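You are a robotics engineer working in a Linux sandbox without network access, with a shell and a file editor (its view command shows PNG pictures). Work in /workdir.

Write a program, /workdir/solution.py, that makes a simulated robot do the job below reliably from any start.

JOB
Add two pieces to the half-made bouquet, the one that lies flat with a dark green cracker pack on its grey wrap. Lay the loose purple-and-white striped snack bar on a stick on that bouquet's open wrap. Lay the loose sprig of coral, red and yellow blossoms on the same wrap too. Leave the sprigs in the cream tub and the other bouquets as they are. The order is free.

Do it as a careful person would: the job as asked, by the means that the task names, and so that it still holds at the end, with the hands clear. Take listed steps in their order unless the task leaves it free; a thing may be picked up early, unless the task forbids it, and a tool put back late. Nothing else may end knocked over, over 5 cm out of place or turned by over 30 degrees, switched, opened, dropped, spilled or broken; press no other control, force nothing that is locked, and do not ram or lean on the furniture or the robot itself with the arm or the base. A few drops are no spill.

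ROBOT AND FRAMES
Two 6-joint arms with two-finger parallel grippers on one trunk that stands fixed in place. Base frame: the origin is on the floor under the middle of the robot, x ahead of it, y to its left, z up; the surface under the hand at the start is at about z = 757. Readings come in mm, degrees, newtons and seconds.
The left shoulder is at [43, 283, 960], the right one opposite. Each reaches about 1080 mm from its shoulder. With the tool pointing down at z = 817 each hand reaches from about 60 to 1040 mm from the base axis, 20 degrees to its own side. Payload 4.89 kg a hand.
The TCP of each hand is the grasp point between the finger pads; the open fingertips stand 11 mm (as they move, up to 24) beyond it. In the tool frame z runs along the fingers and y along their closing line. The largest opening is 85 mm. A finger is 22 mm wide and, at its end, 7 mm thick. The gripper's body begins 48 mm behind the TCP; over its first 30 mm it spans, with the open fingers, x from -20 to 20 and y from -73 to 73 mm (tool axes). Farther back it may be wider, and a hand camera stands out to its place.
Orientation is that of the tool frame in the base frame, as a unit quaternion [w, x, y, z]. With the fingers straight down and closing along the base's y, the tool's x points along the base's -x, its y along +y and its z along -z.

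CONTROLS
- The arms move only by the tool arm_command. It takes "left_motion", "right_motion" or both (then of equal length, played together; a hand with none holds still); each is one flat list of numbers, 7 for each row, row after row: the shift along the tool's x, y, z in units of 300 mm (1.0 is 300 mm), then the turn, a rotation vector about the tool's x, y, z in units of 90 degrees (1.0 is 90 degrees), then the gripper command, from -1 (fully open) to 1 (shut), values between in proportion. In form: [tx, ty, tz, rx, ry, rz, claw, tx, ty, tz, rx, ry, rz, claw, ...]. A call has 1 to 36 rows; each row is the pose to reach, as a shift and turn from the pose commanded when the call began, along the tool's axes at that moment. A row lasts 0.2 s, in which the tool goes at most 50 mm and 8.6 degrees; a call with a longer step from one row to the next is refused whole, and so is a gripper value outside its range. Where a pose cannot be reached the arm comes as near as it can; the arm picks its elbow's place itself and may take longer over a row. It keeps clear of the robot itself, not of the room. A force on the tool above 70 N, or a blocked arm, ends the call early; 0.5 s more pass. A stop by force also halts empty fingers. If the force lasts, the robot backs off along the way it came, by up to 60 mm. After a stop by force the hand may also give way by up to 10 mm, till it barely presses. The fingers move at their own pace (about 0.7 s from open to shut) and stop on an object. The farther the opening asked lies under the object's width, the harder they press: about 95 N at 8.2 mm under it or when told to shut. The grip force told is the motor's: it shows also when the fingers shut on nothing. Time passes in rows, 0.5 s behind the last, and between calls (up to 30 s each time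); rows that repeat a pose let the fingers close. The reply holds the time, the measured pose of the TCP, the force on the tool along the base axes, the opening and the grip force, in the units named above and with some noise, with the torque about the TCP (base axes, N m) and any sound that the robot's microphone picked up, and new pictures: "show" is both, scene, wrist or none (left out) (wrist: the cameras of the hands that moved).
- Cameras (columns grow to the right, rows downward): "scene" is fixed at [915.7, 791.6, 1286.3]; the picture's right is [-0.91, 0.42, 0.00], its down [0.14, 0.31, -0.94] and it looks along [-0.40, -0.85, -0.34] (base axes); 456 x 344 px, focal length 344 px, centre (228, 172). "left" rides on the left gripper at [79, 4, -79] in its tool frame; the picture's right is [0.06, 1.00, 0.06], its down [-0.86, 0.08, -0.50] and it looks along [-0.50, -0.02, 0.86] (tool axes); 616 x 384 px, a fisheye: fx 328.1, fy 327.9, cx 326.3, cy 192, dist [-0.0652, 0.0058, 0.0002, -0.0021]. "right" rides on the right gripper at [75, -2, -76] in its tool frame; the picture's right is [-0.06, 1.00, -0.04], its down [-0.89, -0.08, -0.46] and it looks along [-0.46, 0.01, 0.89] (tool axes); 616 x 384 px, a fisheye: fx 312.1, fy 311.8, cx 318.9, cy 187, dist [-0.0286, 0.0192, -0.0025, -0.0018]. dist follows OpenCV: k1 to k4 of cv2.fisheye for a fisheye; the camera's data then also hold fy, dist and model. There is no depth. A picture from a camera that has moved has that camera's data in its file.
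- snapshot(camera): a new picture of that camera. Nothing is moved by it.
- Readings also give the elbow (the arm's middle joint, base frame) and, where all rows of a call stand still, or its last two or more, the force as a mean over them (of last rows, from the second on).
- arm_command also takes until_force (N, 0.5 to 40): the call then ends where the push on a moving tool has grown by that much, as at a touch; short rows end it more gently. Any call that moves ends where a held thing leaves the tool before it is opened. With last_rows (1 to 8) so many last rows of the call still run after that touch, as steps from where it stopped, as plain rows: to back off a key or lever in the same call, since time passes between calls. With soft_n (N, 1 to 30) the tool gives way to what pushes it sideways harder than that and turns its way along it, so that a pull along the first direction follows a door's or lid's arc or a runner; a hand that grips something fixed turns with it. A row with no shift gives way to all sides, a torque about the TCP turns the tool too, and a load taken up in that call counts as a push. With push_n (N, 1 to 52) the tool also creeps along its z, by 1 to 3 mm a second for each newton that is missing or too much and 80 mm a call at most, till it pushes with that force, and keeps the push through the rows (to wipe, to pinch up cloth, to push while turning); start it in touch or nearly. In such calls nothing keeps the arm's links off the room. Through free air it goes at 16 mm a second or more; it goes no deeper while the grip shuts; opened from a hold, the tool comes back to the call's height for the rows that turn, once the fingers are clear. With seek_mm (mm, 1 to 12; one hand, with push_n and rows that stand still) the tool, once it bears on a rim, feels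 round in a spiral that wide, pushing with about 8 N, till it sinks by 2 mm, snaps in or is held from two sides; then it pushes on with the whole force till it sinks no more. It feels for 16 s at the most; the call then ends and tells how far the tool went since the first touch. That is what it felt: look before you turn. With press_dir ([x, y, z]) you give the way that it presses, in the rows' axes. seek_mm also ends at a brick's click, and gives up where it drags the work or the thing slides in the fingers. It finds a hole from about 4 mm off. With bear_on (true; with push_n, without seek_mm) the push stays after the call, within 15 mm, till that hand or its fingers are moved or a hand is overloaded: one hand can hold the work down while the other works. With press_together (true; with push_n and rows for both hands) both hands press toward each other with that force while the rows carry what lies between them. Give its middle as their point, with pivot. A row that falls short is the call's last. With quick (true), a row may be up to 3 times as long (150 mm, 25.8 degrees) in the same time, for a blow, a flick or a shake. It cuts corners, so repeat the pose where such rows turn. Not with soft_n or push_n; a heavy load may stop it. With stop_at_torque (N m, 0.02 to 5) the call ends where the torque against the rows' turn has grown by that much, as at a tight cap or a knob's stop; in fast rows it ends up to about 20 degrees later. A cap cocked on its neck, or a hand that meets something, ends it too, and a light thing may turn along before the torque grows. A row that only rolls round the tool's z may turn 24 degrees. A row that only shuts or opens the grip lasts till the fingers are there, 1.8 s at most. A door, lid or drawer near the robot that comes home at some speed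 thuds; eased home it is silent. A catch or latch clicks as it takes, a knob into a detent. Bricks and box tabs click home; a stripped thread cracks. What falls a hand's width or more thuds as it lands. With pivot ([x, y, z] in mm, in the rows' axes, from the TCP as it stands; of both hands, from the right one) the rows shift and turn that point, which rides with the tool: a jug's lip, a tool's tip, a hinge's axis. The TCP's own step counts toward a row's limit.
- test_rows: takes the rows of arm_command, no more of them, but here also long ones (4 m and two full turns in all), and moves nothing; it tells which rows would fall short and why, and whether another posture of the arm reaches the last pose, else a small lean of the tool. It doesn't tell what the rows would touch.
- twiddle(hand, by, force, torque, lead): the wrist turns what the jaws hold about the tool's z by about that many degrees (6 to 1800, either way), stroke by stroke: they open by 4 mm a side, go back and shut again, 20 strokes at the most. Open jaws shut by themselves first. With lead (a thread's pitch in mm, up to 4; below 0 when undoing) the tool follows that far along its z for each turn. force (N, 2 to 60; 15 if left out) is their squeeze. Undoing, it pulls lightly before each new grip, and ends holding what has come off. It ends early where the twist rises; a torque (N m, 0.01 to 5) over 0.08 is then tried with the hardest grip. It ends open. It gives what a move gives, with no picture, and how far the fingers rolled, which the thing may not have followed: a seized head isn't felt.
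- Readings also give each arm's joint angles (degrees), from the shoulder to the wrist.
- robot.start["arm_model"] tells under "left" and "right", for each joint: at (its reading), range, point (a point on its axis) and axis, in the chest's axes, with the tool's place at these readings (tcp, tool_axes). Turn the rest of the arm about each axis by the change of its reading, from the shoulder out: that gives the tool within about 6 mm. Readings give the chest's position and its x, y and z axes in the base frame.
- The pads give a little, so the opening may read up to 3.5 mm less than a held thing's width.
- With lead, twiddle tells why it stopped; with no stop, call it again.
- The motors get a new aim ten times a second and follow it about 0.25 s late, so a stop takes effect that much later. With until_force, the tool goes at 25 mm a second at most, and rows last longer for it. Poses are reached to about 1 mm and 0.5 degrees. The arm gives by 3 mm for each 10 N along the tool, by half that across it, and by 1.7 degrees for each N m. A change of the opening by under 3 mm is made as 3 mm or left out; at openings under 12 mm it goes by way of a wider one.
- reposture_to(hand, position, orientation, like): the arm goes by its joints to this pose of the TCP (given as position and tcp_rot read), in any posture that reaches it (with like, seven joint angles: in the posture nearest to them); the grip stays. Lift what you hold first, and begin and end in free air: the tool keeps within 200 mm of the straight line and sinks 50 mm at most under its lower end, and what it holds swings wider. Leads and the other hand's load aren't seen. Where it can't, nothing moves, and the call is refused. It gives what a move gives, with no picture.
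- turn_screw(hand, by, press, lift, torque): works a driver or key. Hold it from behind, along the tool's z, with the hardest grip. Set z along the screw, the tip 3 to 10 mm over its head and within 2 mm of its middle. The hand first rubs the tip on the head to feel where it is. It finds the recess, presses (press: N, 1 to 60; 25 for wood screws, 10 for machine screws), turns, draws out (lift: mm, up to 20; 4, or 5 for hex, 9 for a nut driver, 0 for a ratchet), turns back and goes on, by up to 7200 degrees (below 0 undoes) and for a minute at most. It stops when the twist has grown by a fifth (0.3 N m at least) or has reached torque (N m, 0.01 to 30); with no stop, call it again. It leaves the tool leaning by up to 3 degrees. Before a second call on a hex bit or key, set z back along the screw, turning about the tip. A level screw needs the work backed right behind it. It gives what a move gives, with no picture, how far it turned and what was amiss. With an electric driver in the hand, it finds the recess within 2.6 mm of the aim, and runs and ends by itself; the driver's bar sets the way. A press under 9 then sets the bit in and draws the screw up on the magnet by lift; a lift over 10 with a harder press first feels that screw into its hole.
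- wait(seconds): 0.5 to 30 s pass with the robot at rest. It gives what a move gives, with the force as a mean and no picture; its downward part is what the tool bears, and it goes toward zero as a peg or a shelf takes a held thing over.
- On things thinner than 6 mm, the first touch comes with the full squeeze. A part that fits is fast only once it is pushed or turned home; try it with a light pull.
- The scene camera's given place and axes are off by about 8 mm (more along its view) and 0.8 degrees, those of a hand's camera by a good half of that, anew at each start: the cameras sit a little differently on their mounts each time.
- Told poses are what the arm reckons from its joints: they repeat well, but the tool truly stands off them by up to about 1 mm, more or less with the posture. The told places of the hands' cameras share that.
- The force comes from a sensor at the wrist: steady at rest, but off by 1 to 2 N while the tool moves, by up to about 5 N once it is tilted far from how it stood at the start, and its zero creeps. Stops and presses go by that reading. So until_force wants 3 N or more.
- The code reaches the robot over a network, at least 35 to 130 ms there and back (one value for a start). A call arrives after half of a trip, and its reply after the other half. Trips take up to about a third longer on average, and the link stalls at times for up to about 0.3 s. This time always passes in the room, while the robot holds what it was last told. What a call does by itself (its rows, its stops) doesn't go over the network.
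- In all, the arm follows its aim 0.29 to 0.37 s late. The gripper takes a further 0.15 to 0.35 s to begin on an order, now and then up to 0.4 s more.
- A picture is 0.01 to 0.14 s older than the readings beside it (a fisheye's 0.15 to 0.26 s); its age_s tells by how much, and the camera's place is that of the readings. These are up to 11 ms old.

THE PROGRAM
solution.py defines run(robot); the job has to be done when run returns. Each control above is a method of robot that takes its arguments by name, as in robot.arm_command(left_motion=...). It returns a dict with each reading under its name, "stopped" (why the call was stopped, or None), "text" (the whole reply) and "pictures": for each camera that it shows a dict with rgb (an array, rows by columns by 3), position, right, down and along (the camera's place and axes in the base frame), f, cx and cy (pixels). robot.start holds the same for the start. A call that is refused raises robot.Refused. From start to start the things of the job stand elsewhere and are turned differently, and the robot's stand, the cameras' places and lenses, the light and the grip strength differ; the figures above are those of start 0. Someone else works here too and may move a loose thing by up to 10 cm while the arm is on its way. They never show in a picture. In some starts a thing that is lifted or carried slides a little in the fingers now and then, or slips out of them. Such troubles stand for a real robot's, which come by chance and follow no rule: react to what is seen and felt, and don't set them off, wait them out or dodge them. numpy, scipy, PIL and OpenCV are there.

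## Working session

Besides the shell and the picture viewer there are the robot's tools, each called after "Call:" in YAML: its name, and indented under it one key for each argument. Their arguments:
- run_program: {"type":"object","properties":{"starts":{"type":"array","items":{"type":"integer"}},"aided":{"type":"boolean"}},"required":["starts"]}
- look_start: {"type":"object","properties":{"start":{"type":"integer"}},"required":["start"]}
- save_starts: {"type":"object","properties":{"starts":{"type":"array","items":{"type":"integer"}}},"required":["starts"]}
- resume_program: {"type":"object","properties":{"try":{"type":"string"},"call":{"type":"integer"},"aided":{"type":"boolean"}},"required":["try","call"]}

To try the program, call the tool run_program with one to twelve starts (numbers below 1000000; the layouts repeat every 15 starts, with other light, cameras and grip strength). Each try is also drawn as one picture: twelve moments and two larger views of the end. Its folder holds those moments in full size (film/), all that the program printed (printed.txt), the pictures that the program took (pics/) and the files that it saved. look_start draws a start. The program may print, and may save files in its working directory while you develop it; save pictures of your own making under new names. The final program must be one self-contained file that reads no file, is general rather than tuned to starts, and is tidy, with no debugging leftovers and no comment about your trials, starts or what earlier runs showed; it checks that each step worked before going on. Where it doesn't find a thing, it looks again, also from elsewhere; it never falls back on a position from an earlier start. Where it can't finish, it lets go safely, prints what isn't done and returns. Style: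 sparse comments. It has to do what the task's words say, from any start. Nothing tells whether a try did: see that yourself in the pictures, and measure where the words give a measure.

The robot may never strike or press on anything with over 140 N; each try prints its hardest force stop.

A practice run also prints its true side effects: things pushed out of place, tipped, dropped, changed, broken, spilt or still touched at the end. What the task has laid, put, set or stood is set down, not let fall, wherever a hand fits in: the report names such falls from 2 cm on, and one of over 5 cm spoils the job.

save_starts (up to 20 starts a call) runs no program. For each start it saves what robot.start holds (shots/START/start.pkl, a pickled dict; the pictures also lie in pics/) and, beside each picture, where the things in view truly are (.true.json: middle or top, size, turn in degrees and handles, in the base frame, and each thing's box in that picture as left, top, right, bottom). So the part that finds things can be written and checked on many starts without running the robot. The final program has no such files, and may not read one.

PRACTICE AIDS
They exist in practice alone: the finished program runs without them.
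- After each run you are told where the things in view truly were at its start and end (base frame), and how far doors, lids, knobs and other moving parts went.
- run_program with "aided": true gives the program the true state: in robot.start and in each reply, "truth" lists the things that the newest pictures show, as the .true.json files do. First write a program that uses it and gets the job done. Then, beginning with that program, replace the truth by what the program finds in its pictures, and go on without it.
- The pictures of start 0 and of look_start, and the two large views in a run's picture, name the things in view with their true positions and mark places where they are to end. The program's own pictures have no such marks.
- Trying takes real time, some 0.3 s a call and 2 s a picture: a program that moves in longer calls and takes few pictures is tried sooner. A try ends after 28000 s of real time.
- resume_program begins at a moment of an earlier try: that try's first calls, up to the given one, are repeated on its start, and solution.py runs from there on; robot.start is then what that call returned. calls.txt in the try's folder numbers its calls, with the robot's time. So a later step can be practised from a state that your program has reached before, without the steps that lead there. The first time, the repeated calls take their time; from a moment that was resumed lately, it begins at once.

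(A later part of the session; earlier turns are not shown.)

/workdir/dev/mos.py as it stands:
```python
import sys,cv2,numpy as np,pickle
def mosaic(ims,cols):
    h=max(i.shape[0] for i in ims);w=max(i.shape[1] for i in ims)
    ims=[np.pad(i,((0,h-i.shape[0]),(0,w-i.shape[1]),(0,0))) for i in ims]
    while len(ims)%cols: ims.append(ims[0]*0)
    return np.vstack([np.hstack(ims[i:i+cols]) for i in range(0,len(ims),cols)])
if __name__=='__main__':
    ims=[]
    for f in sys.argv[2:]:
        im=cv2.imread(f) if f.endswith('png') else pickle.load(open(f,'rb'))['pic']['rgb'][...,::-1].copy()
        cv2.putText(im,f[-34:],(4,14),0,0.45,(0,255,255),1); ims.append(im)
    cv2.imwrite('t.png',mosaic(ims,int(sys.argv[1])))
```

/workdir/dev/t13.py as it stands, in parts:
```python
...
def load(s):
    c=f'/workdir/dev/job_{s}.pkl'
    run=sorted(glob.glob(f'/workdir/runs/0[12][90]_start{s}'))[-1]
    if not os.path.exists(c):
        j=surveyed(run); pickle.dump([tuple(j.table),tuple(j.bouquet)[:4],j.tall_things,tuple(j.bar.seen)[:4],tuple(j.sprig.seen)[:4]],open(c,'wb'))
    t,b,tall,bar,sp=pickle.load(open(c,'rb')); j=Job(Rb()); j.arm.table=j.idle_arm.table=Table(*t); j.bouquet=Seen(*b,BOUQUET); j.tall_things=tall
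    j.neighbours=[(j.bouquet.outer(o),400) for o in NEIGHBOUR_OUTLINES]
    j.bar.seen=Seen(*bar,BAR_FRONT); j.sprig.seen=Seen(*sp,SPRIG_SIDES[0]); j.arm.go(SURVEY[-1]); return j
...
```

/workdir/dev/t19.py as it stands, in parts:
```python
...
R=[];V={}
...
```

Call:
run_program:
  starts: [2002,2003,8,3010,3011,3012]
  aided: true

```text
start 2002: the program ran to its end; ended at 188 s after 127 calls; force stops 0; side effects: none; picture: runs/036_start2002/film.png
truly, at the start (base frame, mm): coconut bar on a stick middle [356.0, 330.0, 758.0], turned 155.0 degrees; half-made bouquet middle [996.0, 8.0, 773.0], turned -24.0 degrees; coral blossom sprig middle [382.0, 54.0, 765.0], turned 37.0 degrees; orange carrying handle middle [540.0, -288.0, 821.0], turned to -0.0 degrees (shut 0.0, open 95.0); craft case lid middle [534.0, -297.0, 810.0], turned to -0.0 degrees (shut 0.0, open 112.0); craft case middle [533.0, -298.0, 777.0], turned -35.0 degrees; orange clasp middle [502.0, -342.0, 794.0], turned to -0.0 degrees (shut 0.0, open 80.0); beige film offcut middle [658.0, -222.0, 751.0], its own corners [[648.0, -209.0, 751.0], [654.0, -239.0, 751.0], [668.0, -236.0, 751.0], [661.0, -206.0, 751.0]], 100% lying open; card trimming middle [667.0, -196.0, 752.0], turned 71.0 degrees; pink film offcut middle [664.0, -255.0, 751.0], its own corners [[657.0, -248.0, 751.0], [661.0, -265.0, 751.0], [671.0, -262.0, 751.0], [668.0, -245.0, 751.0]], 100% lying open; card trimming middle [686.0, -182.0, 753.0], turned 36.0 degrees; card trimming middle [697.0, -206.0, 753.0], turned -47.0 degrees; card trimming middle [690.0, -236.0, 753.0], turned 0.0 degrees; green film offcut middle [699.0, -213.0, 751.0], its own corners [[679.0, -195.0, 752.0],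 [692.0, -238.0, 751.0], [719.0, -231.0, 753.0], [705.0, -187.0, 751.0]], 100% lying open; cream film offcut middle [666.0, -295.0, 751.0], its own corners [[656.0, -281.0, 751.0], [667.0, -312.0, 751.0], [676.0, -309.0, 751.0], [664.0, -278.0, 751.0]], 100% lying open; card trimming middle [683.0, -283.0, 753.0], turned -11.0 degrees
truly, at the end (base frame, mm): coconut bar on a stick middle [1024.0, 57.0, 772.0], turned 121.0 degrees; half-made bouquet middle [994.0, 13.0, 774.0], turned -25.0 degrees; coral blossom sprig middle [1007.0, -44.0, 778.0], turned -150.0 degrees; lobed leaf sprig middle [834.0, 84.0, 800.0], turned 24.0 degrees; pink play banknote middle [832.0, -106.0, 751.0], its own corners [[748.0, -120.0, 751.0], [784.0, -177.0, 751.0], [917.0, -93.0, 751.0], [881.0, -35.0, 751.0]], 100% lying open; jasmine sprig middle [868.0, 104.0, 812.0], turned 24.0 degrees; short skewer middle [895.0, 7.0, 752.0], turned -138.0 degrees; cream flower tub middle [821.0, 129.0, 797.0], turned -66.0 degrees; long foliage bunch middle [832.0, 102.0, 772.0], turned -67.0 degrees; short skewer middle [925.0, -7.0, 752.0], turned -159.0 degrees; card trimming middle [686.0, -182.0, 753.0], turned 36.0 degrees; lilac blossom sprig middle [859.0, 154.0, 804.0], turned -56.0 degrees; white blossom sprig middle [812.0, 161.0, 790.0], turned 57.0 degrees; card trimming middle [697.0, -206.0, 753.0], turned -47.0 degrees; green film offcut middle [699.0, -213.0, 751.0], its own corners [[679.0, -195.0, 752.0], [692.0, -238.0, 751.0], [719.0, -231.0, 753.0], [705.0, -187.0, 751.0]], 100% lying open; card trimming middle [667.0, -196.0, 752.0], turned 71.0 degrees
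truly, parts that move: orange carrying handle turns from 0 (shut) to 95 (open) degrees: -0 at the start, -0 to -0 on the way, -0 at the end; craft case lid turns from 0 (shut) to 112 (open) degrees: -0 at the start, -0 to -0 on the way, -0 at the end; orange clasp turns from 0 (shut) to 80 (open) degrees: -0 at the start, -0 to -0 on the way, -0 at the end
bar(333 278 a-114 s1.07) rig(386 51 a-130 s0.91) z750.7 S0.99 bq(996 7 a23 s0.84) tall2
bar(333 278 a-114 s1.06) aim(h77 l30 rev0) touch8.9 touch-0.3 bar(334 276 a-112 s0.71) grip 42mm 24N bring[t61 [404 156 814  65  30]  the held thing left the tool;] 35mm 0N => -
bar(357 232 a-115 s1.05) bar(357 233 a-114 s1.05) aim(h65 l30 rev0) touch8.5 touch-0.3 bar(359 230 a-114 s0.69) grip 39mm 23N bq(995 7 a22 s0.78) bring 39mm 23N downF40 downF22 bar(983 18 a-146 s0.99) bq(994 6 a24 s0.79) => [-5 15]
rig(386 51 a-130 s0.92) aim(h229 l30 nat8) touch-0.0 rig(386 51 a-130 s0.80) grip 31mm 28N bq(995 7 a22 s0.74) bring 28mm 17N downF27 downF15 bar(978 28 a-150 s0.98) rig(1004 -41 a42 s0.90) bq(992 13 a22 s0.71) => [ -9 -55]

start 2003: the program ran to its end; ended at 417 s after 293 calls; force stops 0; side effects: craft case handle was changed; picture: runs/036_start2003/film.png
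truly, at the start (base frame, mm): coconut bar on a stick middle [369.0, 329.0, 671.0], turned -59.0 degrees; half-made bouquet middle [901.0, -117.0, 684.0], turned -34.0 degrees; coral blossom sprig middle [325.0, 154.0, 677.0], turned 59.0 degrees; card trimming middle [597.0, -235.0, 666.0], turned 25.0 degrees; card trimming middle [603.0, -257.0, 666.0], turned -57.0 degrees; green film offcut middle [606.0, -263.0, 664.0], its own corners [[593.0, -243.0, 665.0], [594.0, -284.0, 664.0], [619.0, -284.0, 664.0], [618.0, -242.0, 664.0]], 100% lying open; card trimming middle [579.0, -244.0, 666.0], turned 61.0 degrees; sealed wafer carton middle [840.0, 356.0, 729.0], turned -114.0 degrees; card trimming middle [590.0, -269.0, 666.0], turned -26.0 degrees; card trimming middle [593.0, -286.0, 667.0], turned 10.0 degrees; pink play banknote middle [739.0, -192.0, 665.0], its own corners [[662.0, -190.0, 664.0], [685.0, -246.0, 664.0], [816.0, -193.0, 664.0], [793.0, -137.0, 664.0]], 100% lying open; beige film offcut middle [566.0, -266.0, 664.0], its own corners [[559.0, -253.0, 664.0], [560.0, -280.0, 664.0], [573.0, -280.0, 664.0], [572.0, -252.0, 664.0]], 100% lying open; orange carrying handle middle [467.0, -310.0, 726.0], turned to -0.0 degrees (shut 0.0, open 95.0); card trimming middle [578.0, -301.0, 666.0], turned -28.0 degrees; card trimming middle [600.0, -317.0, 667.0], turned -7.0 degrees; pink film offcut middle [566.0, -296.0, 664.0], its own corners [[561.0, -288.0, 664.0], [562.0, -304.0, 664.0], [572.0, -303.0, 664.0], [571.0, -288.0, 664.0]], 100% lying open
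truly, at the end (base frame, mm): coconut bar on a stick middle [873.0, -111.0, 683.0], turned 117.0 degrees; half-made bouquet middle [897.0, -113.0, 684.0], turned -33.0 degrees; coral blossom sprig middle [905.0, -168.0, 688.0], turned -157.0 degrees; lobed leaf sprig middle [773.0, -30.0, 720.0], turned -18.0 degrees; jasmine sprig middle [805.0, -11.0, 719.0], turned 13.0 degrees; lilac blossom sprig middle [805.0, 34.0, 712.0], turned -67.0 degrees; cream flower tub middle [767.0, 19.0, 706.0], turned -77.0 degrees; white blossom sprig middle [764.0, 49.0, 699.0], turned 46.0 degrees; long foliage bunch middle [772.0, -7.0, 683.0], turned -78.0 degrees; coconut bar bouquet middle [1066.0, -126.0, 815.0], turned -92.0 degrees; short skewer middle [810.0, -93.0, 665.0], turned -164.0 degrees; jasmine wafer bouquet middle [993.0, -271.0, 799.0], turned -117.0 degrees; short foliage bunch middle [792.0, 54.0, 679.0], turned -78.0 degrees; short skewer middle [834.0, -118.0, 665.0], turned -169.0 degrees; pink play banknote middle [739.0, -192.0, 665.0], its own corners [[662.0, -191.0, 664.0], [685.0, -247.0, 664.0], [816.0, -193.0, 664.0], [793.0, -137.0, 664.0]], 100% lying open; fanned money bouquet middle [1142.0, -130.0, 858.0], turned -96.0 degrees
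truly, parts that move: orange carrying handle turns from 0 (shut) to 95 (open) degrees: -0 at the start, -0 to -0 on the way, -0 at the end; craft case lid turns from 0 (shut) to 112 (open) degrees: -0 at the start, -0 to -0 on the way, -0 at the end; orange clasp turns from 0 (shut) to 80 (open) degrees: -0 at the start, -0 to -0 on the way, -0 at the end
bar(411 353 a31 s1.08) rig(322 152 a-109 s0.92) z664.6 S0.88 bq(900 -117 a13 s0.76) tall2
aimN[t20 [ 800  -61 1021   39   30] ] <left z665.1> bar(412 356 a31 s1.10) aim(h211 l30 rev0) touch7.4 touch-0.8 bar(414 356 a30 s0.95) grip 35mm 39N bar(419 304 a30 s1.05) <right z664.6> => [-417  593]
bar(417 303 a30 s1.09) aim(h42 l30 nat0) touch7.2 touch-0.1 bar(415 305 a31 s0.58) grip 37mm 28N bring[t132 [385 -49 703 242  30] : the held thing left the tool] 32mm 0N => -
bar(379 -12 a-105 s1.03) bar(379 -12 a-105 s1.05) aim(h254 l30 nat0) touch7.3 touch-0.1 bar(381 -11 a75 s0.84) grip 35mm 39N bring[t166 [447 -59 705 198  30]  the held thing left the tool;] 28mm 0N => -
bar(427 -42 a-142 s1.08) bar(427 -41 a-142 s1.08) aim(h217 l30 nat0) touch6.8 touch-0.1 bar(427 -42 a-144 s0.76) grip 35mm 39N bring[t205 [ 813 -142  733   25   30] : the held thing left the tool] 28mm 0N => -
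rig(322 153 a-109 s0.94) aim(h250 l30 nat8) touch-0.3 rig(322 153 a-109 s0.89) grip 27mm 30N bq(900 -116 a12 s0.83) bring 22mm 28N downF27 downF15 rig(901 -164 a35 s0.90) bq(898 -113 a14 s0.78) => [-10 -57]
bar(733 -121 a24 s0.65)B bar(728 -125 a23 s0.94)B aim(h23 l36 nat0) touch33.6 grip[t292 [ 728 -126  693   23   36]  the force on the tool changed] 60mm 0N => [-190   34]
bar(728 -125 a23 s0.94)B aim(h23 l30 nat-14) touch0.6 bar(730 -125 a22 s0.69)B grip[t315 [ 716 -129  671   23   30] ] 22mm 10N => [-188   33]
bar(726 -127 a24 s0.94)B bar(726 -127 a24 s0.86)B aim(h36 l48 nat-14) touch6.1 bar(733 -125 a26 s0.76)B grip[t343 [ 716 -133  673   36   48] ] 22mm 0N => [-185   33]
bar(727 -128 a24 s0.84)B aim(h36 l48 nat-14) touch2.0 bar(734 -125 a27 s0.76)B grip[t368 [ 718 -134  672   37   48]  the held thing left the tool;] 21mm 8N => [-183   32]
bar(727 -129 a34 s0.84)B aim(h34 l42 nat-14) touch0.3 bar(734 -126 a37 s0.81)B grip 35mm 39N bq(899 -111 a13 s0.68) bring 35mm 39N downF40 downF18 bar(914 -90 a27 s0.85)B rig(901 -164 a35 s0.90) bq(897 -113 a15 s0.72) => [25 20]

start 8: the program ran to its end; ended at 327 s after 208 calls; force stops 0; side effects: none; picture: runs/036_start8/film.png
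truly, at the start (base frame, mm): coconut bar on a stick middle [369.0, 329.0, 671.0], turned -59.0 degrees; half-made bouquet middle [901.0, -117.0, 684.0], turned -34.0 degrees; coral blossom sprig middle [325.0, 153.0, 677.0], turned 60.0 degrees; sealed wafer carton middle [840.0, 355.0, 729.0], turned -114.0 degrees; pink play banknote middle [739.0, -192.0, 665.0], its own corners [[662.0, -190.0, 664.0], [685.0, -246.0, 664.0], [816.0, -193.0, 664.0], [793.0, -137.0, 664.0]], 100% lying open; lobed leaf sprig middle [773.0, -31.0, 721.0], turned -19.0 degrees; torn carton flap middle [759.0, 272.0, 665.0], turned -96.0 degrees; card trimming middle [597.0, -235.0, 666.0], turned 25.0 degrees; card trimming middle [603.0, -257.0, 666.0], turned -57.0 degrees; green film offcut middle [606.0, -263.0, 664.0], its own corners [[593.0, -243.0, 665.0], [594.0, -284.0, 664.0], [619.0, -284.0, 664.0], [618.0, -242.0, 664.0]], 100% lying open; card trimming middle [579.0, -244.0, 666.0], turned 61.0 degrees; card trimming middle [590.0, -269.0, 666.0], turned -26.0 degrees; card trimming middle [593.0, -286.0, 667.0], turned 10.0 degrees; beige film offcut middle [566.0, -266.0, 664.0], its own corners [[559.0, -253.0, 664.0], [560.0, -280.0, 664.0], [573.0, -280.0, 664.0], [572.0, -252.0, 664.0]], 100% lying open; card trimming middle [600.0, -317.0, 667.0], turned -7.0 degrees; piece of cardboard middle [788.0, 194.0, 665.0], turned -96.0 degrees
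truly, at the end (base frame, mm): coconut bar on a stick middle [934.0, -81.0, 683.0], turned 116.0 degrees; half-made bouquet middle [900.0, -115.0, 685.0], turned -34.0 degrees; coral blossom sprig middle [905.0, -164.0, 692.0], turned -160.0 degrees; lobed leaf sprig middle [773.0, -31.0, 721.0], turned -19.0 degrees; jasmine sprig middle [804.0, -12.0, 719.0], turned 12.0 degrees; lilac blossom sprig middle [804.0, 33.0, 712.0], turned -66.0 degrees; cream flower tub middle [767.0, 18.0, 706.0], turned -77.0 degrees; white blossom sprig middle [763.0, 47.0, 699.0], turned 47.0 degrees; long foliage bunch middle [772.0, -8.0, 683.0], turned -77.0 degrees; coconut bar bouquet middle [1066.0, -126.0, 815.0], turned -92.0 degrees; short skewer middle [812.0, -102.0, 665.0], turned -149.0 degrees; jasmine wafer bouquet middle [993.0, -271.0, 799.0], turned -117.0 degrees; short foliage bunch middle [792.0, 53.0, 679.0], turned -77.0 degrees; short skewer middle [837.0, -120.0, 665.0], turned -170.0 degrees; pink play banknote middle [739.0, -192.0, 665.0], its own corners [[662.0, -190.0, 664.0], [685.0, -246.0, 664.0], [816.0, -193.0, 664.0], [793.0, -137.0, 664.0]], 100% lying open; cream wafer bouquet middle [1064.0, -303.0, 806.0], turned -93.0 degrees
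truly, parts that move: orange carrying handle turns from 0 (shut) to 95 (open) degrees: -0 at the start, -0 to -0 on the way, -0 at the end; craft case lid turns from 0 (shut) to 112 (open) degrees: -0 at the start, -0 to -0 on the way, -0 at the end; orange clasp turns from 0 (shut) to 80 (open) degrees: -0 at the start, -0 to -0 on the way, -0 at the end
bar(411 353 a31 s1.05) rig(322 151 a-108 s0.93) z665.0 S0.88 bq(899 -117 a13 s0.70) tall2
aimN[t21 [ 799  -61 1019   40   29] ] <left z665.3> bar(412 355 a31 s1.08) aim(h211 l30 rev0) touch5.0 touch-1.1 bar(378 308 a21 s0.59)B grip[t81 [412 354 660 211  29] ] 60mm 0N bar(378 308 a21 s1.02) <right z665.0> => [-460  611]
aimN[t94 [369 305 777 190  30] ] <left z665.3> bar(378 308 a22 s1.07) aim(h202 l30 rev0) touch7.2 touch-1.0 bar(379 307 a21 s1.00) grip 35mm 34N downT-1 bar(451 -39 a23 s1.05) <right z665.0> => [-474  207]
bar(451 -39 a23 s1.07) aim(h203 l30 rev0) touch7.4 touch-0.8 bar(452 -39 a22 s0.94) grip 35mm 28N bring[t185 [ 450 -110  705  177   30]  the held thing left the tool;] 31mm 1N => -
bar(449 -110 a14 s1.07) bar(449 -110 a14 s1.07) aim(h194 l30 rev0) touch7.6 touch-0.5 bar(449 -108 a14 s0.90) grip 35mm 32N bq(899 -117 a13 s0.76) bring 35mm 33N downF40 downF18 bar(890 -104 a-156 s1.00) bq(898 -118 a14 s0.73) => [-5 17]
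rig(322 153 a-107 s0.93) aim(h252 l30 nat8) touch-0.2 rig(322 153 a-107 s0.89) grip 23mm 48N bq(899 -117 a13 s0.75) bring 23mm 49N downF26 downF14 bar(889 -102 a-155 s1.00) rig(902 -160 a32 s0.87) bq(899 -116 a14 s0.67) => [ -8 -49]

start 3010: the program ran to its end; ended at 177 s after 118 calls; force stops 0; side effects: none; picture: runs/036_start3010/film.png
truly, at the start (base frame, mm): coconut bar on a stick middle [309.0, 91.0, 765.0], turned 75.0 degrees; half-made bouquet middle [972.0, -142.0, 781.0], turned -31.0 degrees; coral blossom sprig middle [314.0, -90.0, 772.0], turned -169.0 degrees; orange carrying handle middle [506.0, -427.0, 827.0], turned to -0.0 degrees (shut 0.0, open 95.0); craft case lid middle [495.0, -429.0, 816.0], turned to -0.0 degrees (shut 0.0, open 112.0); card trimming middle [644.0, -388.0, 761.0], turned -3.0 degrees; card trimming middle [644.0, -390.0, 760.0], turned -77.0 degrees; card trimming middle [619.0, -370.0, 760.0], turned -25.0 degrees; card trimming middle [621.0, -396.0, 760.0], turned -18.0 degrees; grey film offcut middle [644.0, -396.0, 758.0], its own corners [[626.0, -369.0, 757.0], [631.0, -426.0, 757.0], [662.0, -423.0, 757.0], [657.0, -366.0, 757.0]], 100% lying open; card trimming middle [634.0, -348.0, 760.0], turned -23.0 degrees; card trimming middle [628.0, -422.0, 760.0], turned 54.0 degrees; card trimming middle [615.0, -420.0, 760.0], turned 76.0 degrees; pink film offcut middle [605.0, -366.0, 757.0], its own corners [[599.0, -358.0, 757.0], [600.0, -375.0, 757.0], [612.0, -374.0, 757.0], [610.0, -357.0, 757.0]], 100% lying open; card trimming middle [630.0, -334.0, 759.0], turned -22.0 degrees; cream film offcut middle [605.0, -405.0, 757.0], its own corners [[599.0, -388.0, 757.0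], [601.0, -422.0, 757.0], [610.0, -422.0, 757.0], [608.0, -388.0, 757.0]], 100% lying open
truly, at the end (base frame, mm): coconut bar on a stick middle [941.0, -132.0, 785.0], turned -64.0 degrees; half-made bouquet middle [973.0, -139.0, 781.0], turned -33.0 degrees; coral blossom sprig middle [992.0, -164.0, 786.0], turned 24.0 degrees; lobed leaf sprig middle [818.0, -50.0, 814.0], turned 4.0 degrees; jasmine sprig middle [855.0, -29.0, 819.0], turned 16.0 degrees; cream flower tub middle [811.0, 2.0, 805.0], turned -74.0 degrees; lilac blossom sprig middle [853.0, 22.0, 812.0], turned -63.0 degrees; white blossom sprig middle [806.0, 35.0, 797.0], turned 50.0 degrees; long foliage bunch middle [819.0, -27.0, 779.0], turned -74.0 degrees; short foliage bunch middle [837.0, 44.0, 774.0], turned -74.0 degrees; short skewer middle [870.0, -130.0, 759.0], turned -146.0 degrees; short skewer middle [897.0, -143.0, 759.0], turned -169.0 degrees; pink play banknote middle [793.0, -237.0, 758.0], its own corners [[706.0, -240.0, 757.0], [736.0, -302.0, 757.0], [880.0, -234.0, 757.0], [851.0, -171.0, 757.0]], 100% lying open; piece of cardboard middle [791.0, 199.0, 759.0], turned -90.0 degrees; coconut bar bouquet middle [1160.0, -141.0, 929.0], turned -89.0 degrees; small blue topper middle [1054.0, 1.0, 758.0], turned 12.0 degrees
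truly, parts that move: orange carrying handle turns from 0 (shut) to 95 (open) degrees: -0 at the start, -0 to -0 on the way, -0 at the end; craft case lid turns from 0 (shut) to 112 (open) degrees: -0 at the start, -0 to -0 on the way, -0 at the end; orange clasp turns from 0 (shut) to 80 (open) degrees: -0 at the start, -0 to -0 on the way, -0 at the end
bar(254 107 a164 s1.06) rig(312 -88 a23 s0.92) z756.9 S0.99 bq(972 -142 a17 s0.74) tall2
bar(254 106 a164 s0.86) aim(h164 l30 nat0) touch0.4 touch0.6 barN grip[t58 [254 107 753 164  29] ] 60mm 0N => -
bar(298 38 a175 s0.75) bar(297 37 a175 s0.87) aim(h175 l30 nat0) touch8.9 touch0.7 bar(298 35 a175 s0.71) grip 40mm 33N bq(972 -140 a16 s0.82) bring 40mm 34N downF40 downF20 bar(996 -111 a28 s1.00) bq(971 -141 a17 s0.77) => [32 20]
rig(312 -87 a22 s0.93) aim(h202 l30 rev8) touch0.7 rig(311 -86 a22 s0.88) grip 33mm 25N bq(971 -140 a15 s0.76) bring 33mm 25N downF39 downF17 bar(993 -106 a24 s0.95) rig(994 -167 a-144 s0.85) bq(968 -137 a13 s0.71) => [ 18 -35]

start 3011: the program ran to its end; ended at 165 s after 101 calls; force stops 0; side effects: none; picture: runs/036_start3011/film.png
truly, at the start (base frame, mm): coconut bar on a stick middle [423.0, 152.0, 699.0], turned 14.0 degrees; half-made bouquet middle [948.0, -34.0, 713.0], turned -28.0 degrees; coral blossom sprig middle [287.0, 41.0, 705.0], turned 75.0 degrees; orange carrying handle middle [525.0, -301.0, 759.0], turned to -0.0 degrees (shut 0.0, open 95.0); dark grey film offcut middle [660.0, -356.0, 698.0], its own corners [[643.0, -359.0, 703.0], [656.0, -367.0, 695.0], [677.0, -361.0, 694.0], [662.0, -365.0, 710.0]], 66% lying open; card trimming middle [649.0, -306.0, 694.0], turned 58.0 degrees; card trimming middle [661.0, -277.0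, 695.0], turned -73.0 degrees; card trimming middle [662.0, -275.0, 696.0], turned 0.0 degrees; card trimming middle [637.0, -306.0, 694.0], turned 80.0 degrees; grey film offcut middle [662.0, -282.0, 693.0], its own corners [[644.0, -259.0, 692.0], [652.0, -309.0, 694.0], [680.0, -306.0, 692.0], [672.0, -254.0, 692.0]], 100% lying open; card trimming middle [641.0, -284.0, 694.0], turned -14.0 degrees; craft case lid middle [518.0, -295.0, 749.0], turned to -0.0 degrees (shut 0.0, open 112.0); cream film offcut middle [621.0, -293.0, 693.0], its own corners [[611.0, -281.0, 692.0], [624.0, -309.0, 692.0], [632.0, -306.0, 692.0], [618.0, -278.0, 692.0]], 100% lying open; card trimming middle [638.0, -260.0, 694.0], turned -22.0 degrees; bamboo skewer middle [735.0, -320.0, 694.0], turned -75.0 degrees; card trimming middle [650.0, -240.0, 695.0], turned -4.0 degrees
truly, at the end (base frame, mm): coconut bar on a stick middle [920.0, -28.0, 718.0], turned -59.0 degrees; half-made bouquet middle [948.0, -33.0, 713.0], turned -29.0 degrees; coral blossom sprig middle [955.0, -79.0, 721.0], turned -154.0 degrees; lobed leaf sprig middle [805.0, 43.0, 746.0], turned 6.0 degrees; jasmine sprig middle [835.0, 64.0, 749.0], turned 19.0 degrees; cream flower tub middle [794.0, 90.0, 736.0], turned -70.0 degrees; lilac blossom sprig middle [830.0, 110.0, 742.0], turned -59.0 degrees; long foliage bunch middle [802.0, 63.0, 712.0], turned -71.0 degrees; pink play banknote middle [790.0, -129.0, 693.0], its own corners [[711.0, -137.0, 692.0], [741.0, -192.0, 692.0], [869.0, -122.0, 692.0], [839.0, -66.0, 692.0]], 100% lying open; short skewer middle [854.0, -28.0, 694.0], turned -142.0 degrees; jasmine wafer bouquet middle [1061.0, -181.0, 832.0], turned -110.0 degrees; short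 skewer middle [881.0, -42.0, 694.0], turned -164.0 degrees; white blossom sprig middle [787.0, 120.0, 729.0], turned 53.0 degrees; coconut bar bouquet middle [1119.0, -23.0, 849.0], turned -85.0 degrees; short foliage bunch middle [815.0, 129.0, 707.0], turned -70.0 degrees; greeting topper on a stick middle [865.0, -227.0, 694.0], turned -23.0 degrees
truly, parts that move: orange carrying handle turns from 0 (shut) to 95 (open) degrees: -0 at the start, -0 to -0 on the way, -0 at the end; craft case lid turns from 0 (shut) to 112 (open) degrees: -0 at the start, -0 to -0 on the way, -0 at the end; orange clasp turns from 0 (shut) to 80 (open) degrees: -0 at the start, -0 to -0 on the way, -0 at the end
bar(409 201 a104 s1.10) rig(285 42 a-94 s0.90) z693.0 S0.91 bq(947 -33 a20 s0.78) tall2
bar(409 200 a104 s0.95) aim(h104 l30 nat0) touch6.9 touch-0.5 bar(410 200 a-75 s0.70) grip 36mm 34N bq(946 -32 a19 s0.83) bring 36mm 34N downF40 downF18 bar(966 -5 a31 s0.99) bq(946 -33 a21 s0.75) => [31 20]
rig(284 41 a-92 s0.94) aim(h267 l30 nat8) touch-0.7 rig(285 41 a-93 s0.84) grip 24mm 22N bq(945 -32 a19 s0.79) bring 23mm 16N downF28 downF14 bar(965 -3 a28 s0.99) rig(954 -74 a38 s0.85) bq(946 -32 a20 s0.69) => [ -8 -46]

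start 3012: the program ran to its end; ended at 145 s after 104 calls; force stops 0; side effects: none; picture: runs/036_start3012/film.png
truly, at the start (base frame, mm): coconut bar on a stick middle [393.0, 409.0, 686.0], turned 157.0 degrees; half-made bouquet middle [867.0, 55.0, 700.0], turned -24.0 degrees; coral blossom sprig middle [365.0, -51.0, 692.0], turned -49.0 degrees; orange carrying handle middle [513.0, -217.0, 741.0], turned to -0.0 degrees (shut 0.0, open 95.0); craft case lid middle [504.0, -218.0, 732.0], turned to -0.0 degrees (shut 0.0, open 112.0); orange clasp middle [455.0, -221.0, 717.0], turned to -0.0 degrees (shut 0.0, open 80.0); card trimming middle [569.0, -128.0, 681.0], turned 71.0 degrees; card trimming middle [586.0, -116.0, 682.0], turned 35.0 degrees; beige film offcut middle [561.0, -152.0, 680.0], its own corners [[551.0, -140.0, 679.0], [557.0, -167.0, 679.0], [570.0, -164.0, 679.0], [564.0, -137.0, 679.0]], 100% lying open; card trimming middle [597.0, -136.0, 682.0], turned -48.0 degrees; green film offcut middle [600.0, -142.0, 681.0], its own corners [[584.0, -123.0, 680.0], [591.0, -163.0, 679.0], [616.0, -160.0, 681.0], [608.0, -121.0, 688.0]], 100% lying open; card trimming middle [590.0, -160.0, 682.0], turned -19.0 degrees; craft case middle [503.0, -218.0, 702.0], turned -86.0 degrees; pink film offcut middle [566.0, -181.0, 680.0], its own corners [[560.0, -175.0, 679.0], [563.0, -190.0, 679.0], [573.0, -188.0, 679.0], [569.0, -173.0, 679.0]], 100% lying open; sealed wafer carton middle [665.0, 512.0, 747.0], turned -83.0 degrees; card trimming middle [603.0, -197.0, 683.0], turned 3.0 degrees
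truly, at the end (base frame, mm): coconut bar on a stick middle [895.0, 96.0, 699.0], turned 126.0 degrees; half-made bouquet middle [866.0, 56.0, 700.0], turned -24.0 degrees; coral blossom sprig middle [881.0, 8.0, 704.0], turned -149.0 degrees; jasmine wafer bouquet middle [985.0, -82.0, 815.0], turned -107.0 degrees; cream wafer bouquet middle [1062.0, -101.0, 822.0], turned -83.0 degrees; coconut bar bouquet middle [1033.0, 76.0, 832.0], turned -82.0 degrees; tall cracker bouquet middle [1029.0, -233.0, 819.0], turned -99.0 degrees; lobed leaf sprig middle [724.0, 118.0, 736.0], turned -7.0 degrees; clear tape roll middle [871.0, -116.0, 685.0], turned 94.0 degrees; pink play banknote middle [719.0, -48.0, 680.0], its own corners [[642.0, -60.0, 680.0], [675.0, -111.0, 680.0], [795.0, -35.0, 680.0], [763.0, 16.0, 680.0]], 100% lying open; greeting topper on a stick middle [798.0, -139.0, 681.0], turned -20.0 degrees; jasmine sprig middle [752.0, 142.0, 735.0], turned 23.0 degrees; spare owl topper middle [889.0, -48.0, 680.0], turned 16.0 degrees; short skewer middle [804.0, 40.0, 681.0], turned -160.0 degrees; short skewer middle [776.0, 55.0, 681.0], turned -139.0 degrees; orange ribbon spool middle [801.0, -232.0, 687.0], turned 65.0 degrees
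truly, parts that move: orange carrying handle turns from 0 (shut) to 95 (open) degrees: -0 at the start, -0 to -0 on the way, -0 at the end; craft case lid turns from 0 (shut) to 112 (open) degrees: -0 at the start, -0 to -0 on the way, -0 at the end; orange clasp turns from 0 (shut) to 80 (open) degrees: -0 at the start, -0 to -0 on the way, -0 at the end
bar(373 363 a-111 s1.07) rig(362 -54 a142 s0.92) z680.6 S0.89 bq(865 55 a23 s0.83) tall2
bar(374 361 a-112 s1.06) aim(h67 l36 rev0) touch6.9 touch-1.0 bar(375 362 a-112 s0.72) grip 36mm 24N bq(865 55 a22 s0.75) bring 36mm 24N downF40 downF18 bar(855 65 a-144 s0.95) bq(865 53 a24 s0.77) => [-4 15]
rig(363 -54 a142 s0.95) aim(h142 l30 nat8) touch-0.9 rig(362 -54 a143 s0.88) grip 26mm 24N bq(865 55 a22 s0.77) bring 26mm 23N downF27 downF14 bar(854 66 a-145 s0.95) rig(876 10 a43 s0.88) bq(865 55 a24 s0.72) => [ -9 -51]
```

View /workdir/runs/036_start2003/film.png

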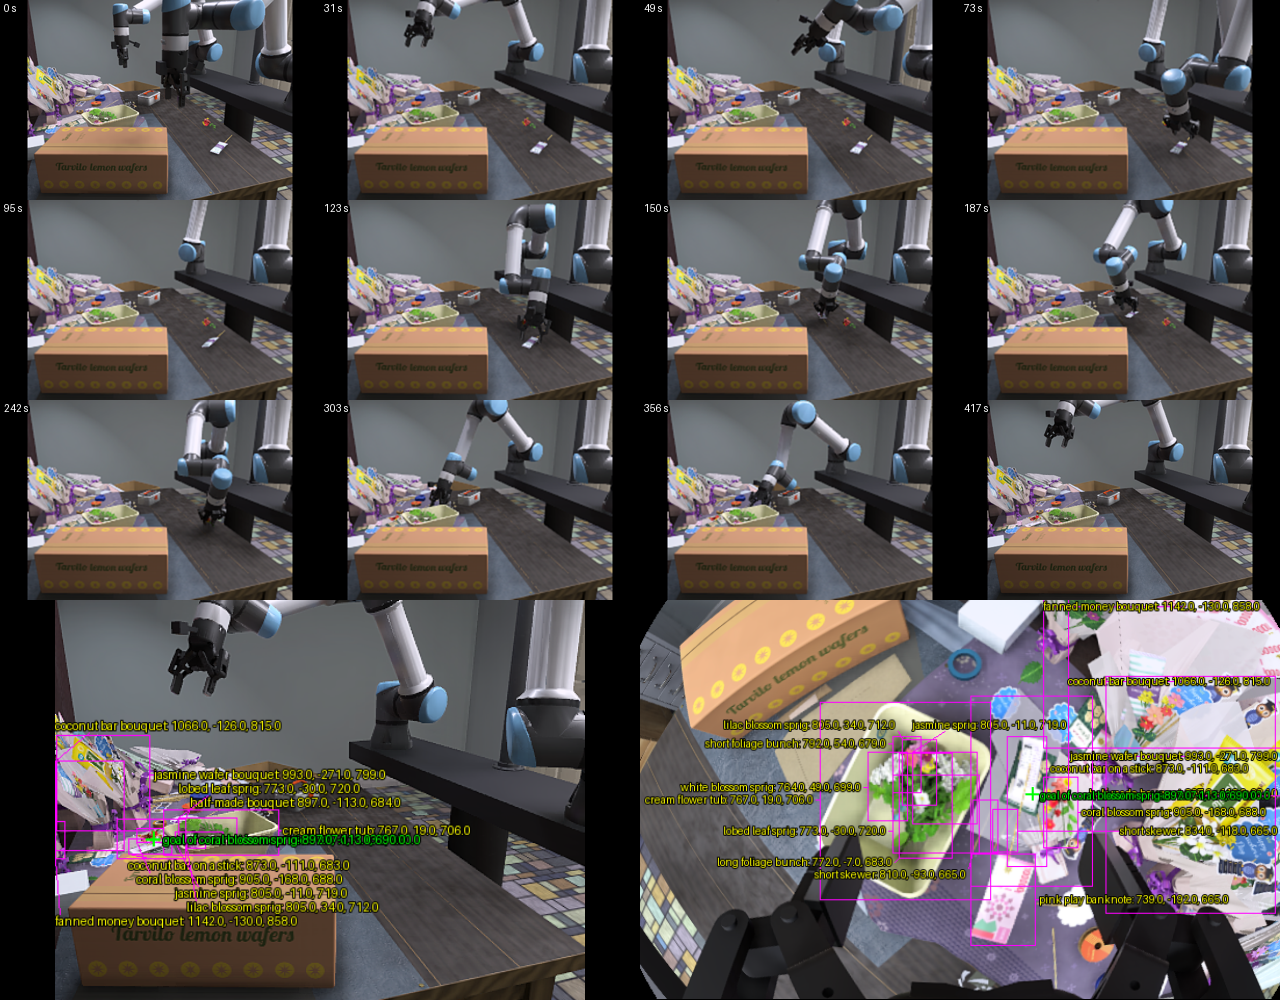

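```bash
cd /workdir && ls runs/036_start2003 | tr '\n' ' '; ls runs/036_start2003/film; tail -3 runs/036_start2003/calls.txt | cut -c1-300; python3 - <<'EOF'
import pickle,glob
last={}
for f in sorted(glob.glob('runs/036_start2003/v*.pkl')):
    d=pickle.load(open(f,'rb'))
    for n,t in d['truth'].items():
        if 'case' in n or 'orange c' in n:
            s=str({k:v for k,v in t.items() if k not in('name','box','boxes')})
            if last.get(n)!=s: print(f[-14:],n,s[:260]); last[n]=s
EOF
```

```text
calls.txt film film.png pics printed.txt solution.py v01_look_round.pkl v02_look_round.pkl v03_look_round.pkl v04_look_round.pkl v05_look_round.pkl v06_look_round.pkl v07_look_round.pkl v08_look_round.pkl v09_look_round.pkl v10_look_round.pkl v11_aim.pkl v12_grip.pkl v13_search.pkl v14_aim.pkl v15_grip.pkl v16_search.pkl v17_aim.pkl v18_grip.pkl v19_search.pkl v20_aim.pkl v21_grip.pkl v22_aim.pkl v23_grip.pkl v24_bring.pkl v25_inspect.pkl v26_search.pkl v27_aim.pkl v28_aim.pkl v29_grip.pkl v30_aim.pkl v31_aim.pkl v32_grip.pkl v33_aim.pkl v34_grip.pkl v35_aim.pkl v36_grip.pkl v37_bring.pkl v38_inspect.pkl 00_0s.png
01_31s.png
02_49s.png
03_73s.png
04_95s.png
05_123s.png
06_150s.png
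07_187s.png
08_242s.png
09_303s.png
10_356s.png
11_417s.png
291 414.6 s snapshot
292 415.6 s test_rows
293 417.3 s arm_command
look_round.pkl orange carrying handle {'centre': [467.0, -310.0, 726.0], 'moves': 'turns', 'axis': [-0.79, -0.61, 0.0], 'pivot': [457.0, -297.0, 726.0], 'now': -0.0, 'shut_open': [0.0, 95.0]}
look_round.pkl craft case lid {'centre': [461.0, -302.0, 717.0], 'moves': 'turns', 'axis': [0.79, 0.61, 0.0], 'pivot': [489.0, -338.0, 710.0], 'now': -0.0, 'shut_open': [0.0, 112.0]}
look_round.pkl orange clasp {'centre': [431.0, -263.0, 702.0], 'moves': 'turns', 'axis': [0.79, 0.61, 0.0], 'pivot': [431.0, -263.0, 715.0], 'now': -0.0, 'shut_open': [0.0, 80.0]}
look_round.pkl craft case {'centre': [460.0, -301.0, 687.0], 'size': [142.0, 91.0, 46.0], 'yaw': -142.0, 'tilt': 0, 'foot_top_z': [664.0, 710.0]}
```

```bash
cd /workdir && python3 dev/mos.py 3 runs/036_start2003/film/07_187s.png runs/036_start2003/film/09_303s.png runs/036_start2003/film/10_356s.png; cat dev/kin.py | head -50; python3 - <<'EOF'
import pickle,glob,json
N=set()
for f in glob.glob('runs/036_start2003/v*.pkl'):
    d=pickle.load(open(f,'rb')); N|={n for n,t in d['truth'].items() if 'moves' in t or 'handle' in n or 'case' in n}
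for f in glob.glob('shots/*/pics/*.true.json'):
    J=json.load(open(f)); J=J if isinstance(J,list) else J.get('things',[])
    N|={t['name'] for t in J if 'moves' in t or 'handle' in t['name'] or 'case' in t['name']}
print(N)
EOF
```

```text
import numpy as np, pickle
from scipy.spatial.transform import Rotation as Rot
from base0 import *
st=pickle.load(open('/workdir/shots/0/start.pkl','rb'))
def rod(a,t):
    K=np.array([[0,-a[2],a[1]],[a[2],0,-a[0]],[-a[1],a[0],0]]);return np.eye(3)+np.sin(t)*K+(1-np.cos(t))*K@K
J=[0,1,3,4,5,6]
def fk(h,q):
    m=st['arm_model'][h];R=np.eye(3);t=np.array([0,0,960.]);P=[];A=[]
    for k,j in enumerate(J):
        a=np.array(m['axis'][j]);a/=np.linalg.norm(a);p=np.array(m['point'][j])
        P.append(R@p+t);A.append(R@a)
        r=rod(a,np.radians(q[k]-m['at'][j]));t=t+R@(p-r@p);R=R@r
    return R@m['tcp']+t,R@np.array(m['tool_axes']).T,np.array(P),np.array(A)
def ik(h,p,R,q):
    q=np.array(q,float)
    for i in range(200):
        x,Q,P,A=fk(h,q)
        e=np.r_[(p-x)/300,Rot.from_matrix(R@Q.T).as_rotvec()]
        if np.linalg.norm(e)<1e-3: return q
        Jm=np.vstack([np.cross(A,x-P).T/300,A.T])
        d=Jm.T@np.linalg.solve(Jm@Jm.T+1e-3*np.eye(6),e)
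        q+=np.degrees(d)*min(1,.3/np.abs(d).max()); q[2]=max(q[2],10)
    return None
if __name__=='__main__':
  for dh in (0,10,25,43):
    for lean in (0,20,30,35,40,45,50,55):
        lo,hi=800,1150;q=[10,60,50,130,90,150]
        for _ in range(9):
            r=(lo+hi)/2;p=np.array([60,-420,805.])+rz(25)@[r,0,0]
            s=ik('right',p,tool_rot(25+dh,lean)@rz(180),q)
            if s is None: hi=r
            else: lo=r;q=s
        print(dh,lean,round(lo),np.round(q),'wrist1 z',round(fk('right',q)[2][3][2]-770))
{'craft case lid', 'orange clasp', 'craft case', 'orange carrying handle'}
```

View /workdir/t.png

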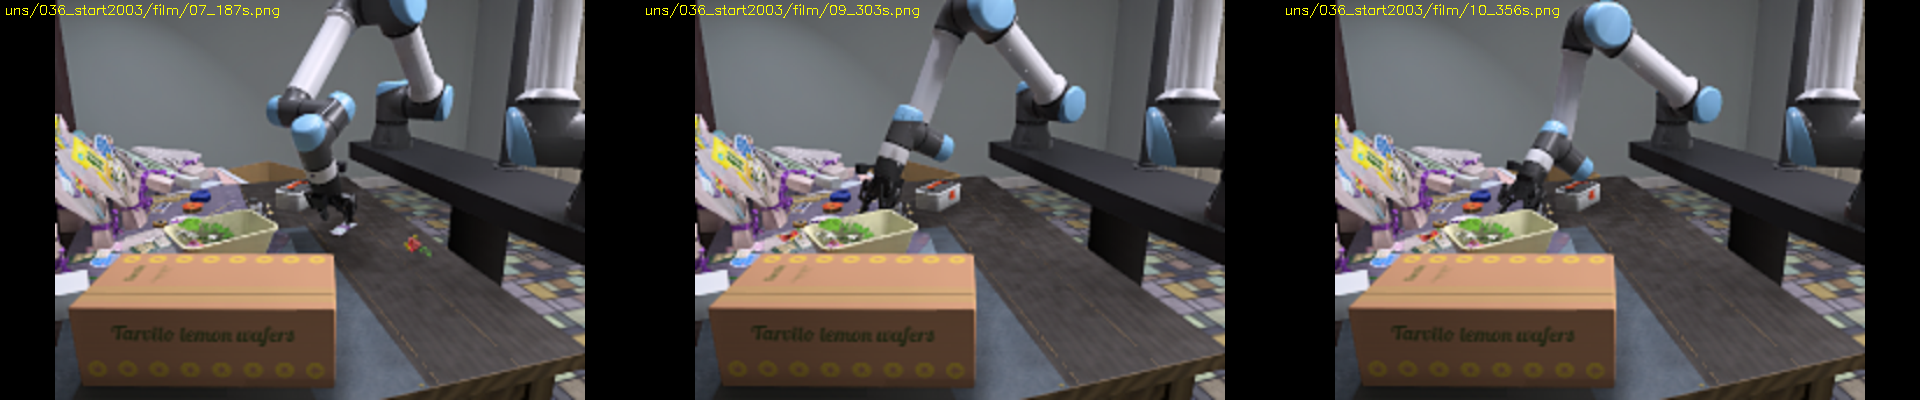

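```bash
cd /workdir && python3 - <<'EOF'
import pickle,glob,json,numpy as np,cv2
T={}
for run in glob.glob('runs/03[16]_start*'):
    d=pickle.load(open(sorted(glob.glob(run+'/v*.pkl'))[-1],'rb'))['truth']; b=d['half-made bouquet']; z=d['craft case']['foot_top_z'][0]; a=np.radians(b['yaw']+47); R=np.array([[np.cos(a),np.sin(a)],[-np.sin(a),np.cos(a)]])
    for n,t in d.items():
        if 'foot_top_z' in t and t['foot_top_z'][1]-z>22: T.setdefault(n,[]).append([*R@(np.array(t['centre'][:2])-b['centre'][:2]),t['foot_top_z'][1]-z,*t['size'][:2]])
for n,v in T.items():
    if 'sprig' not in n and 'bouquet' not in n and 'foliage' not in n: print(n,np.int32(np.mean(v,0)),np.int32(np.std(v,0))[:2])
ims=[pickle.load(open(glob.glob(f'runs/036_start2003/v{k}_*')[0],'rb'))['pic']['rgb'][...,::-1] for k in (28,29,32,36)]
cv2.imwrite('t.png',np.vstack([np.hstack(ims[:2]),np.hstack(ims[2:])]))
for k in (26,29,30,32,34,36):
    t=pickle.load(open(glob.glob(f'runs/036_start2003/v{k}_*')[0],'rb'))['truth']['coconut bar on a stick']; print(k,t['centre'],t['yaw'],t['tilt'],t['foot_top_z'])
EOF
```

```text
coconut bar on a stick [  2  20  44  37 206] [37  9]
sealed wafer carton [ 19 491 135 185 381] [29 18]
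craft case [-496 -109   49  151   96] [34 29]
cream flower tub [-108  168   88  172  233] [10  8]
26 [683.0, -147.0, 666.0] 115.0 171 [650.0, 683.0]
29 [683.0, -147.0, 666.0] 115.0 171 [650.0, 683.0]
30 [681.0, -150.0, 666.0] 116.0 171 [650.0, 683.0]
32 [681.0, -150.0, 666.0] 116.0 171 [650.0, 683.0]
34 [682.0, -151.0, 666.0] 117.0 171 [650.0, 683.0]
36 [688.0, -161.0, 666.0] 128.0 176 [652.0, 681.0]
```

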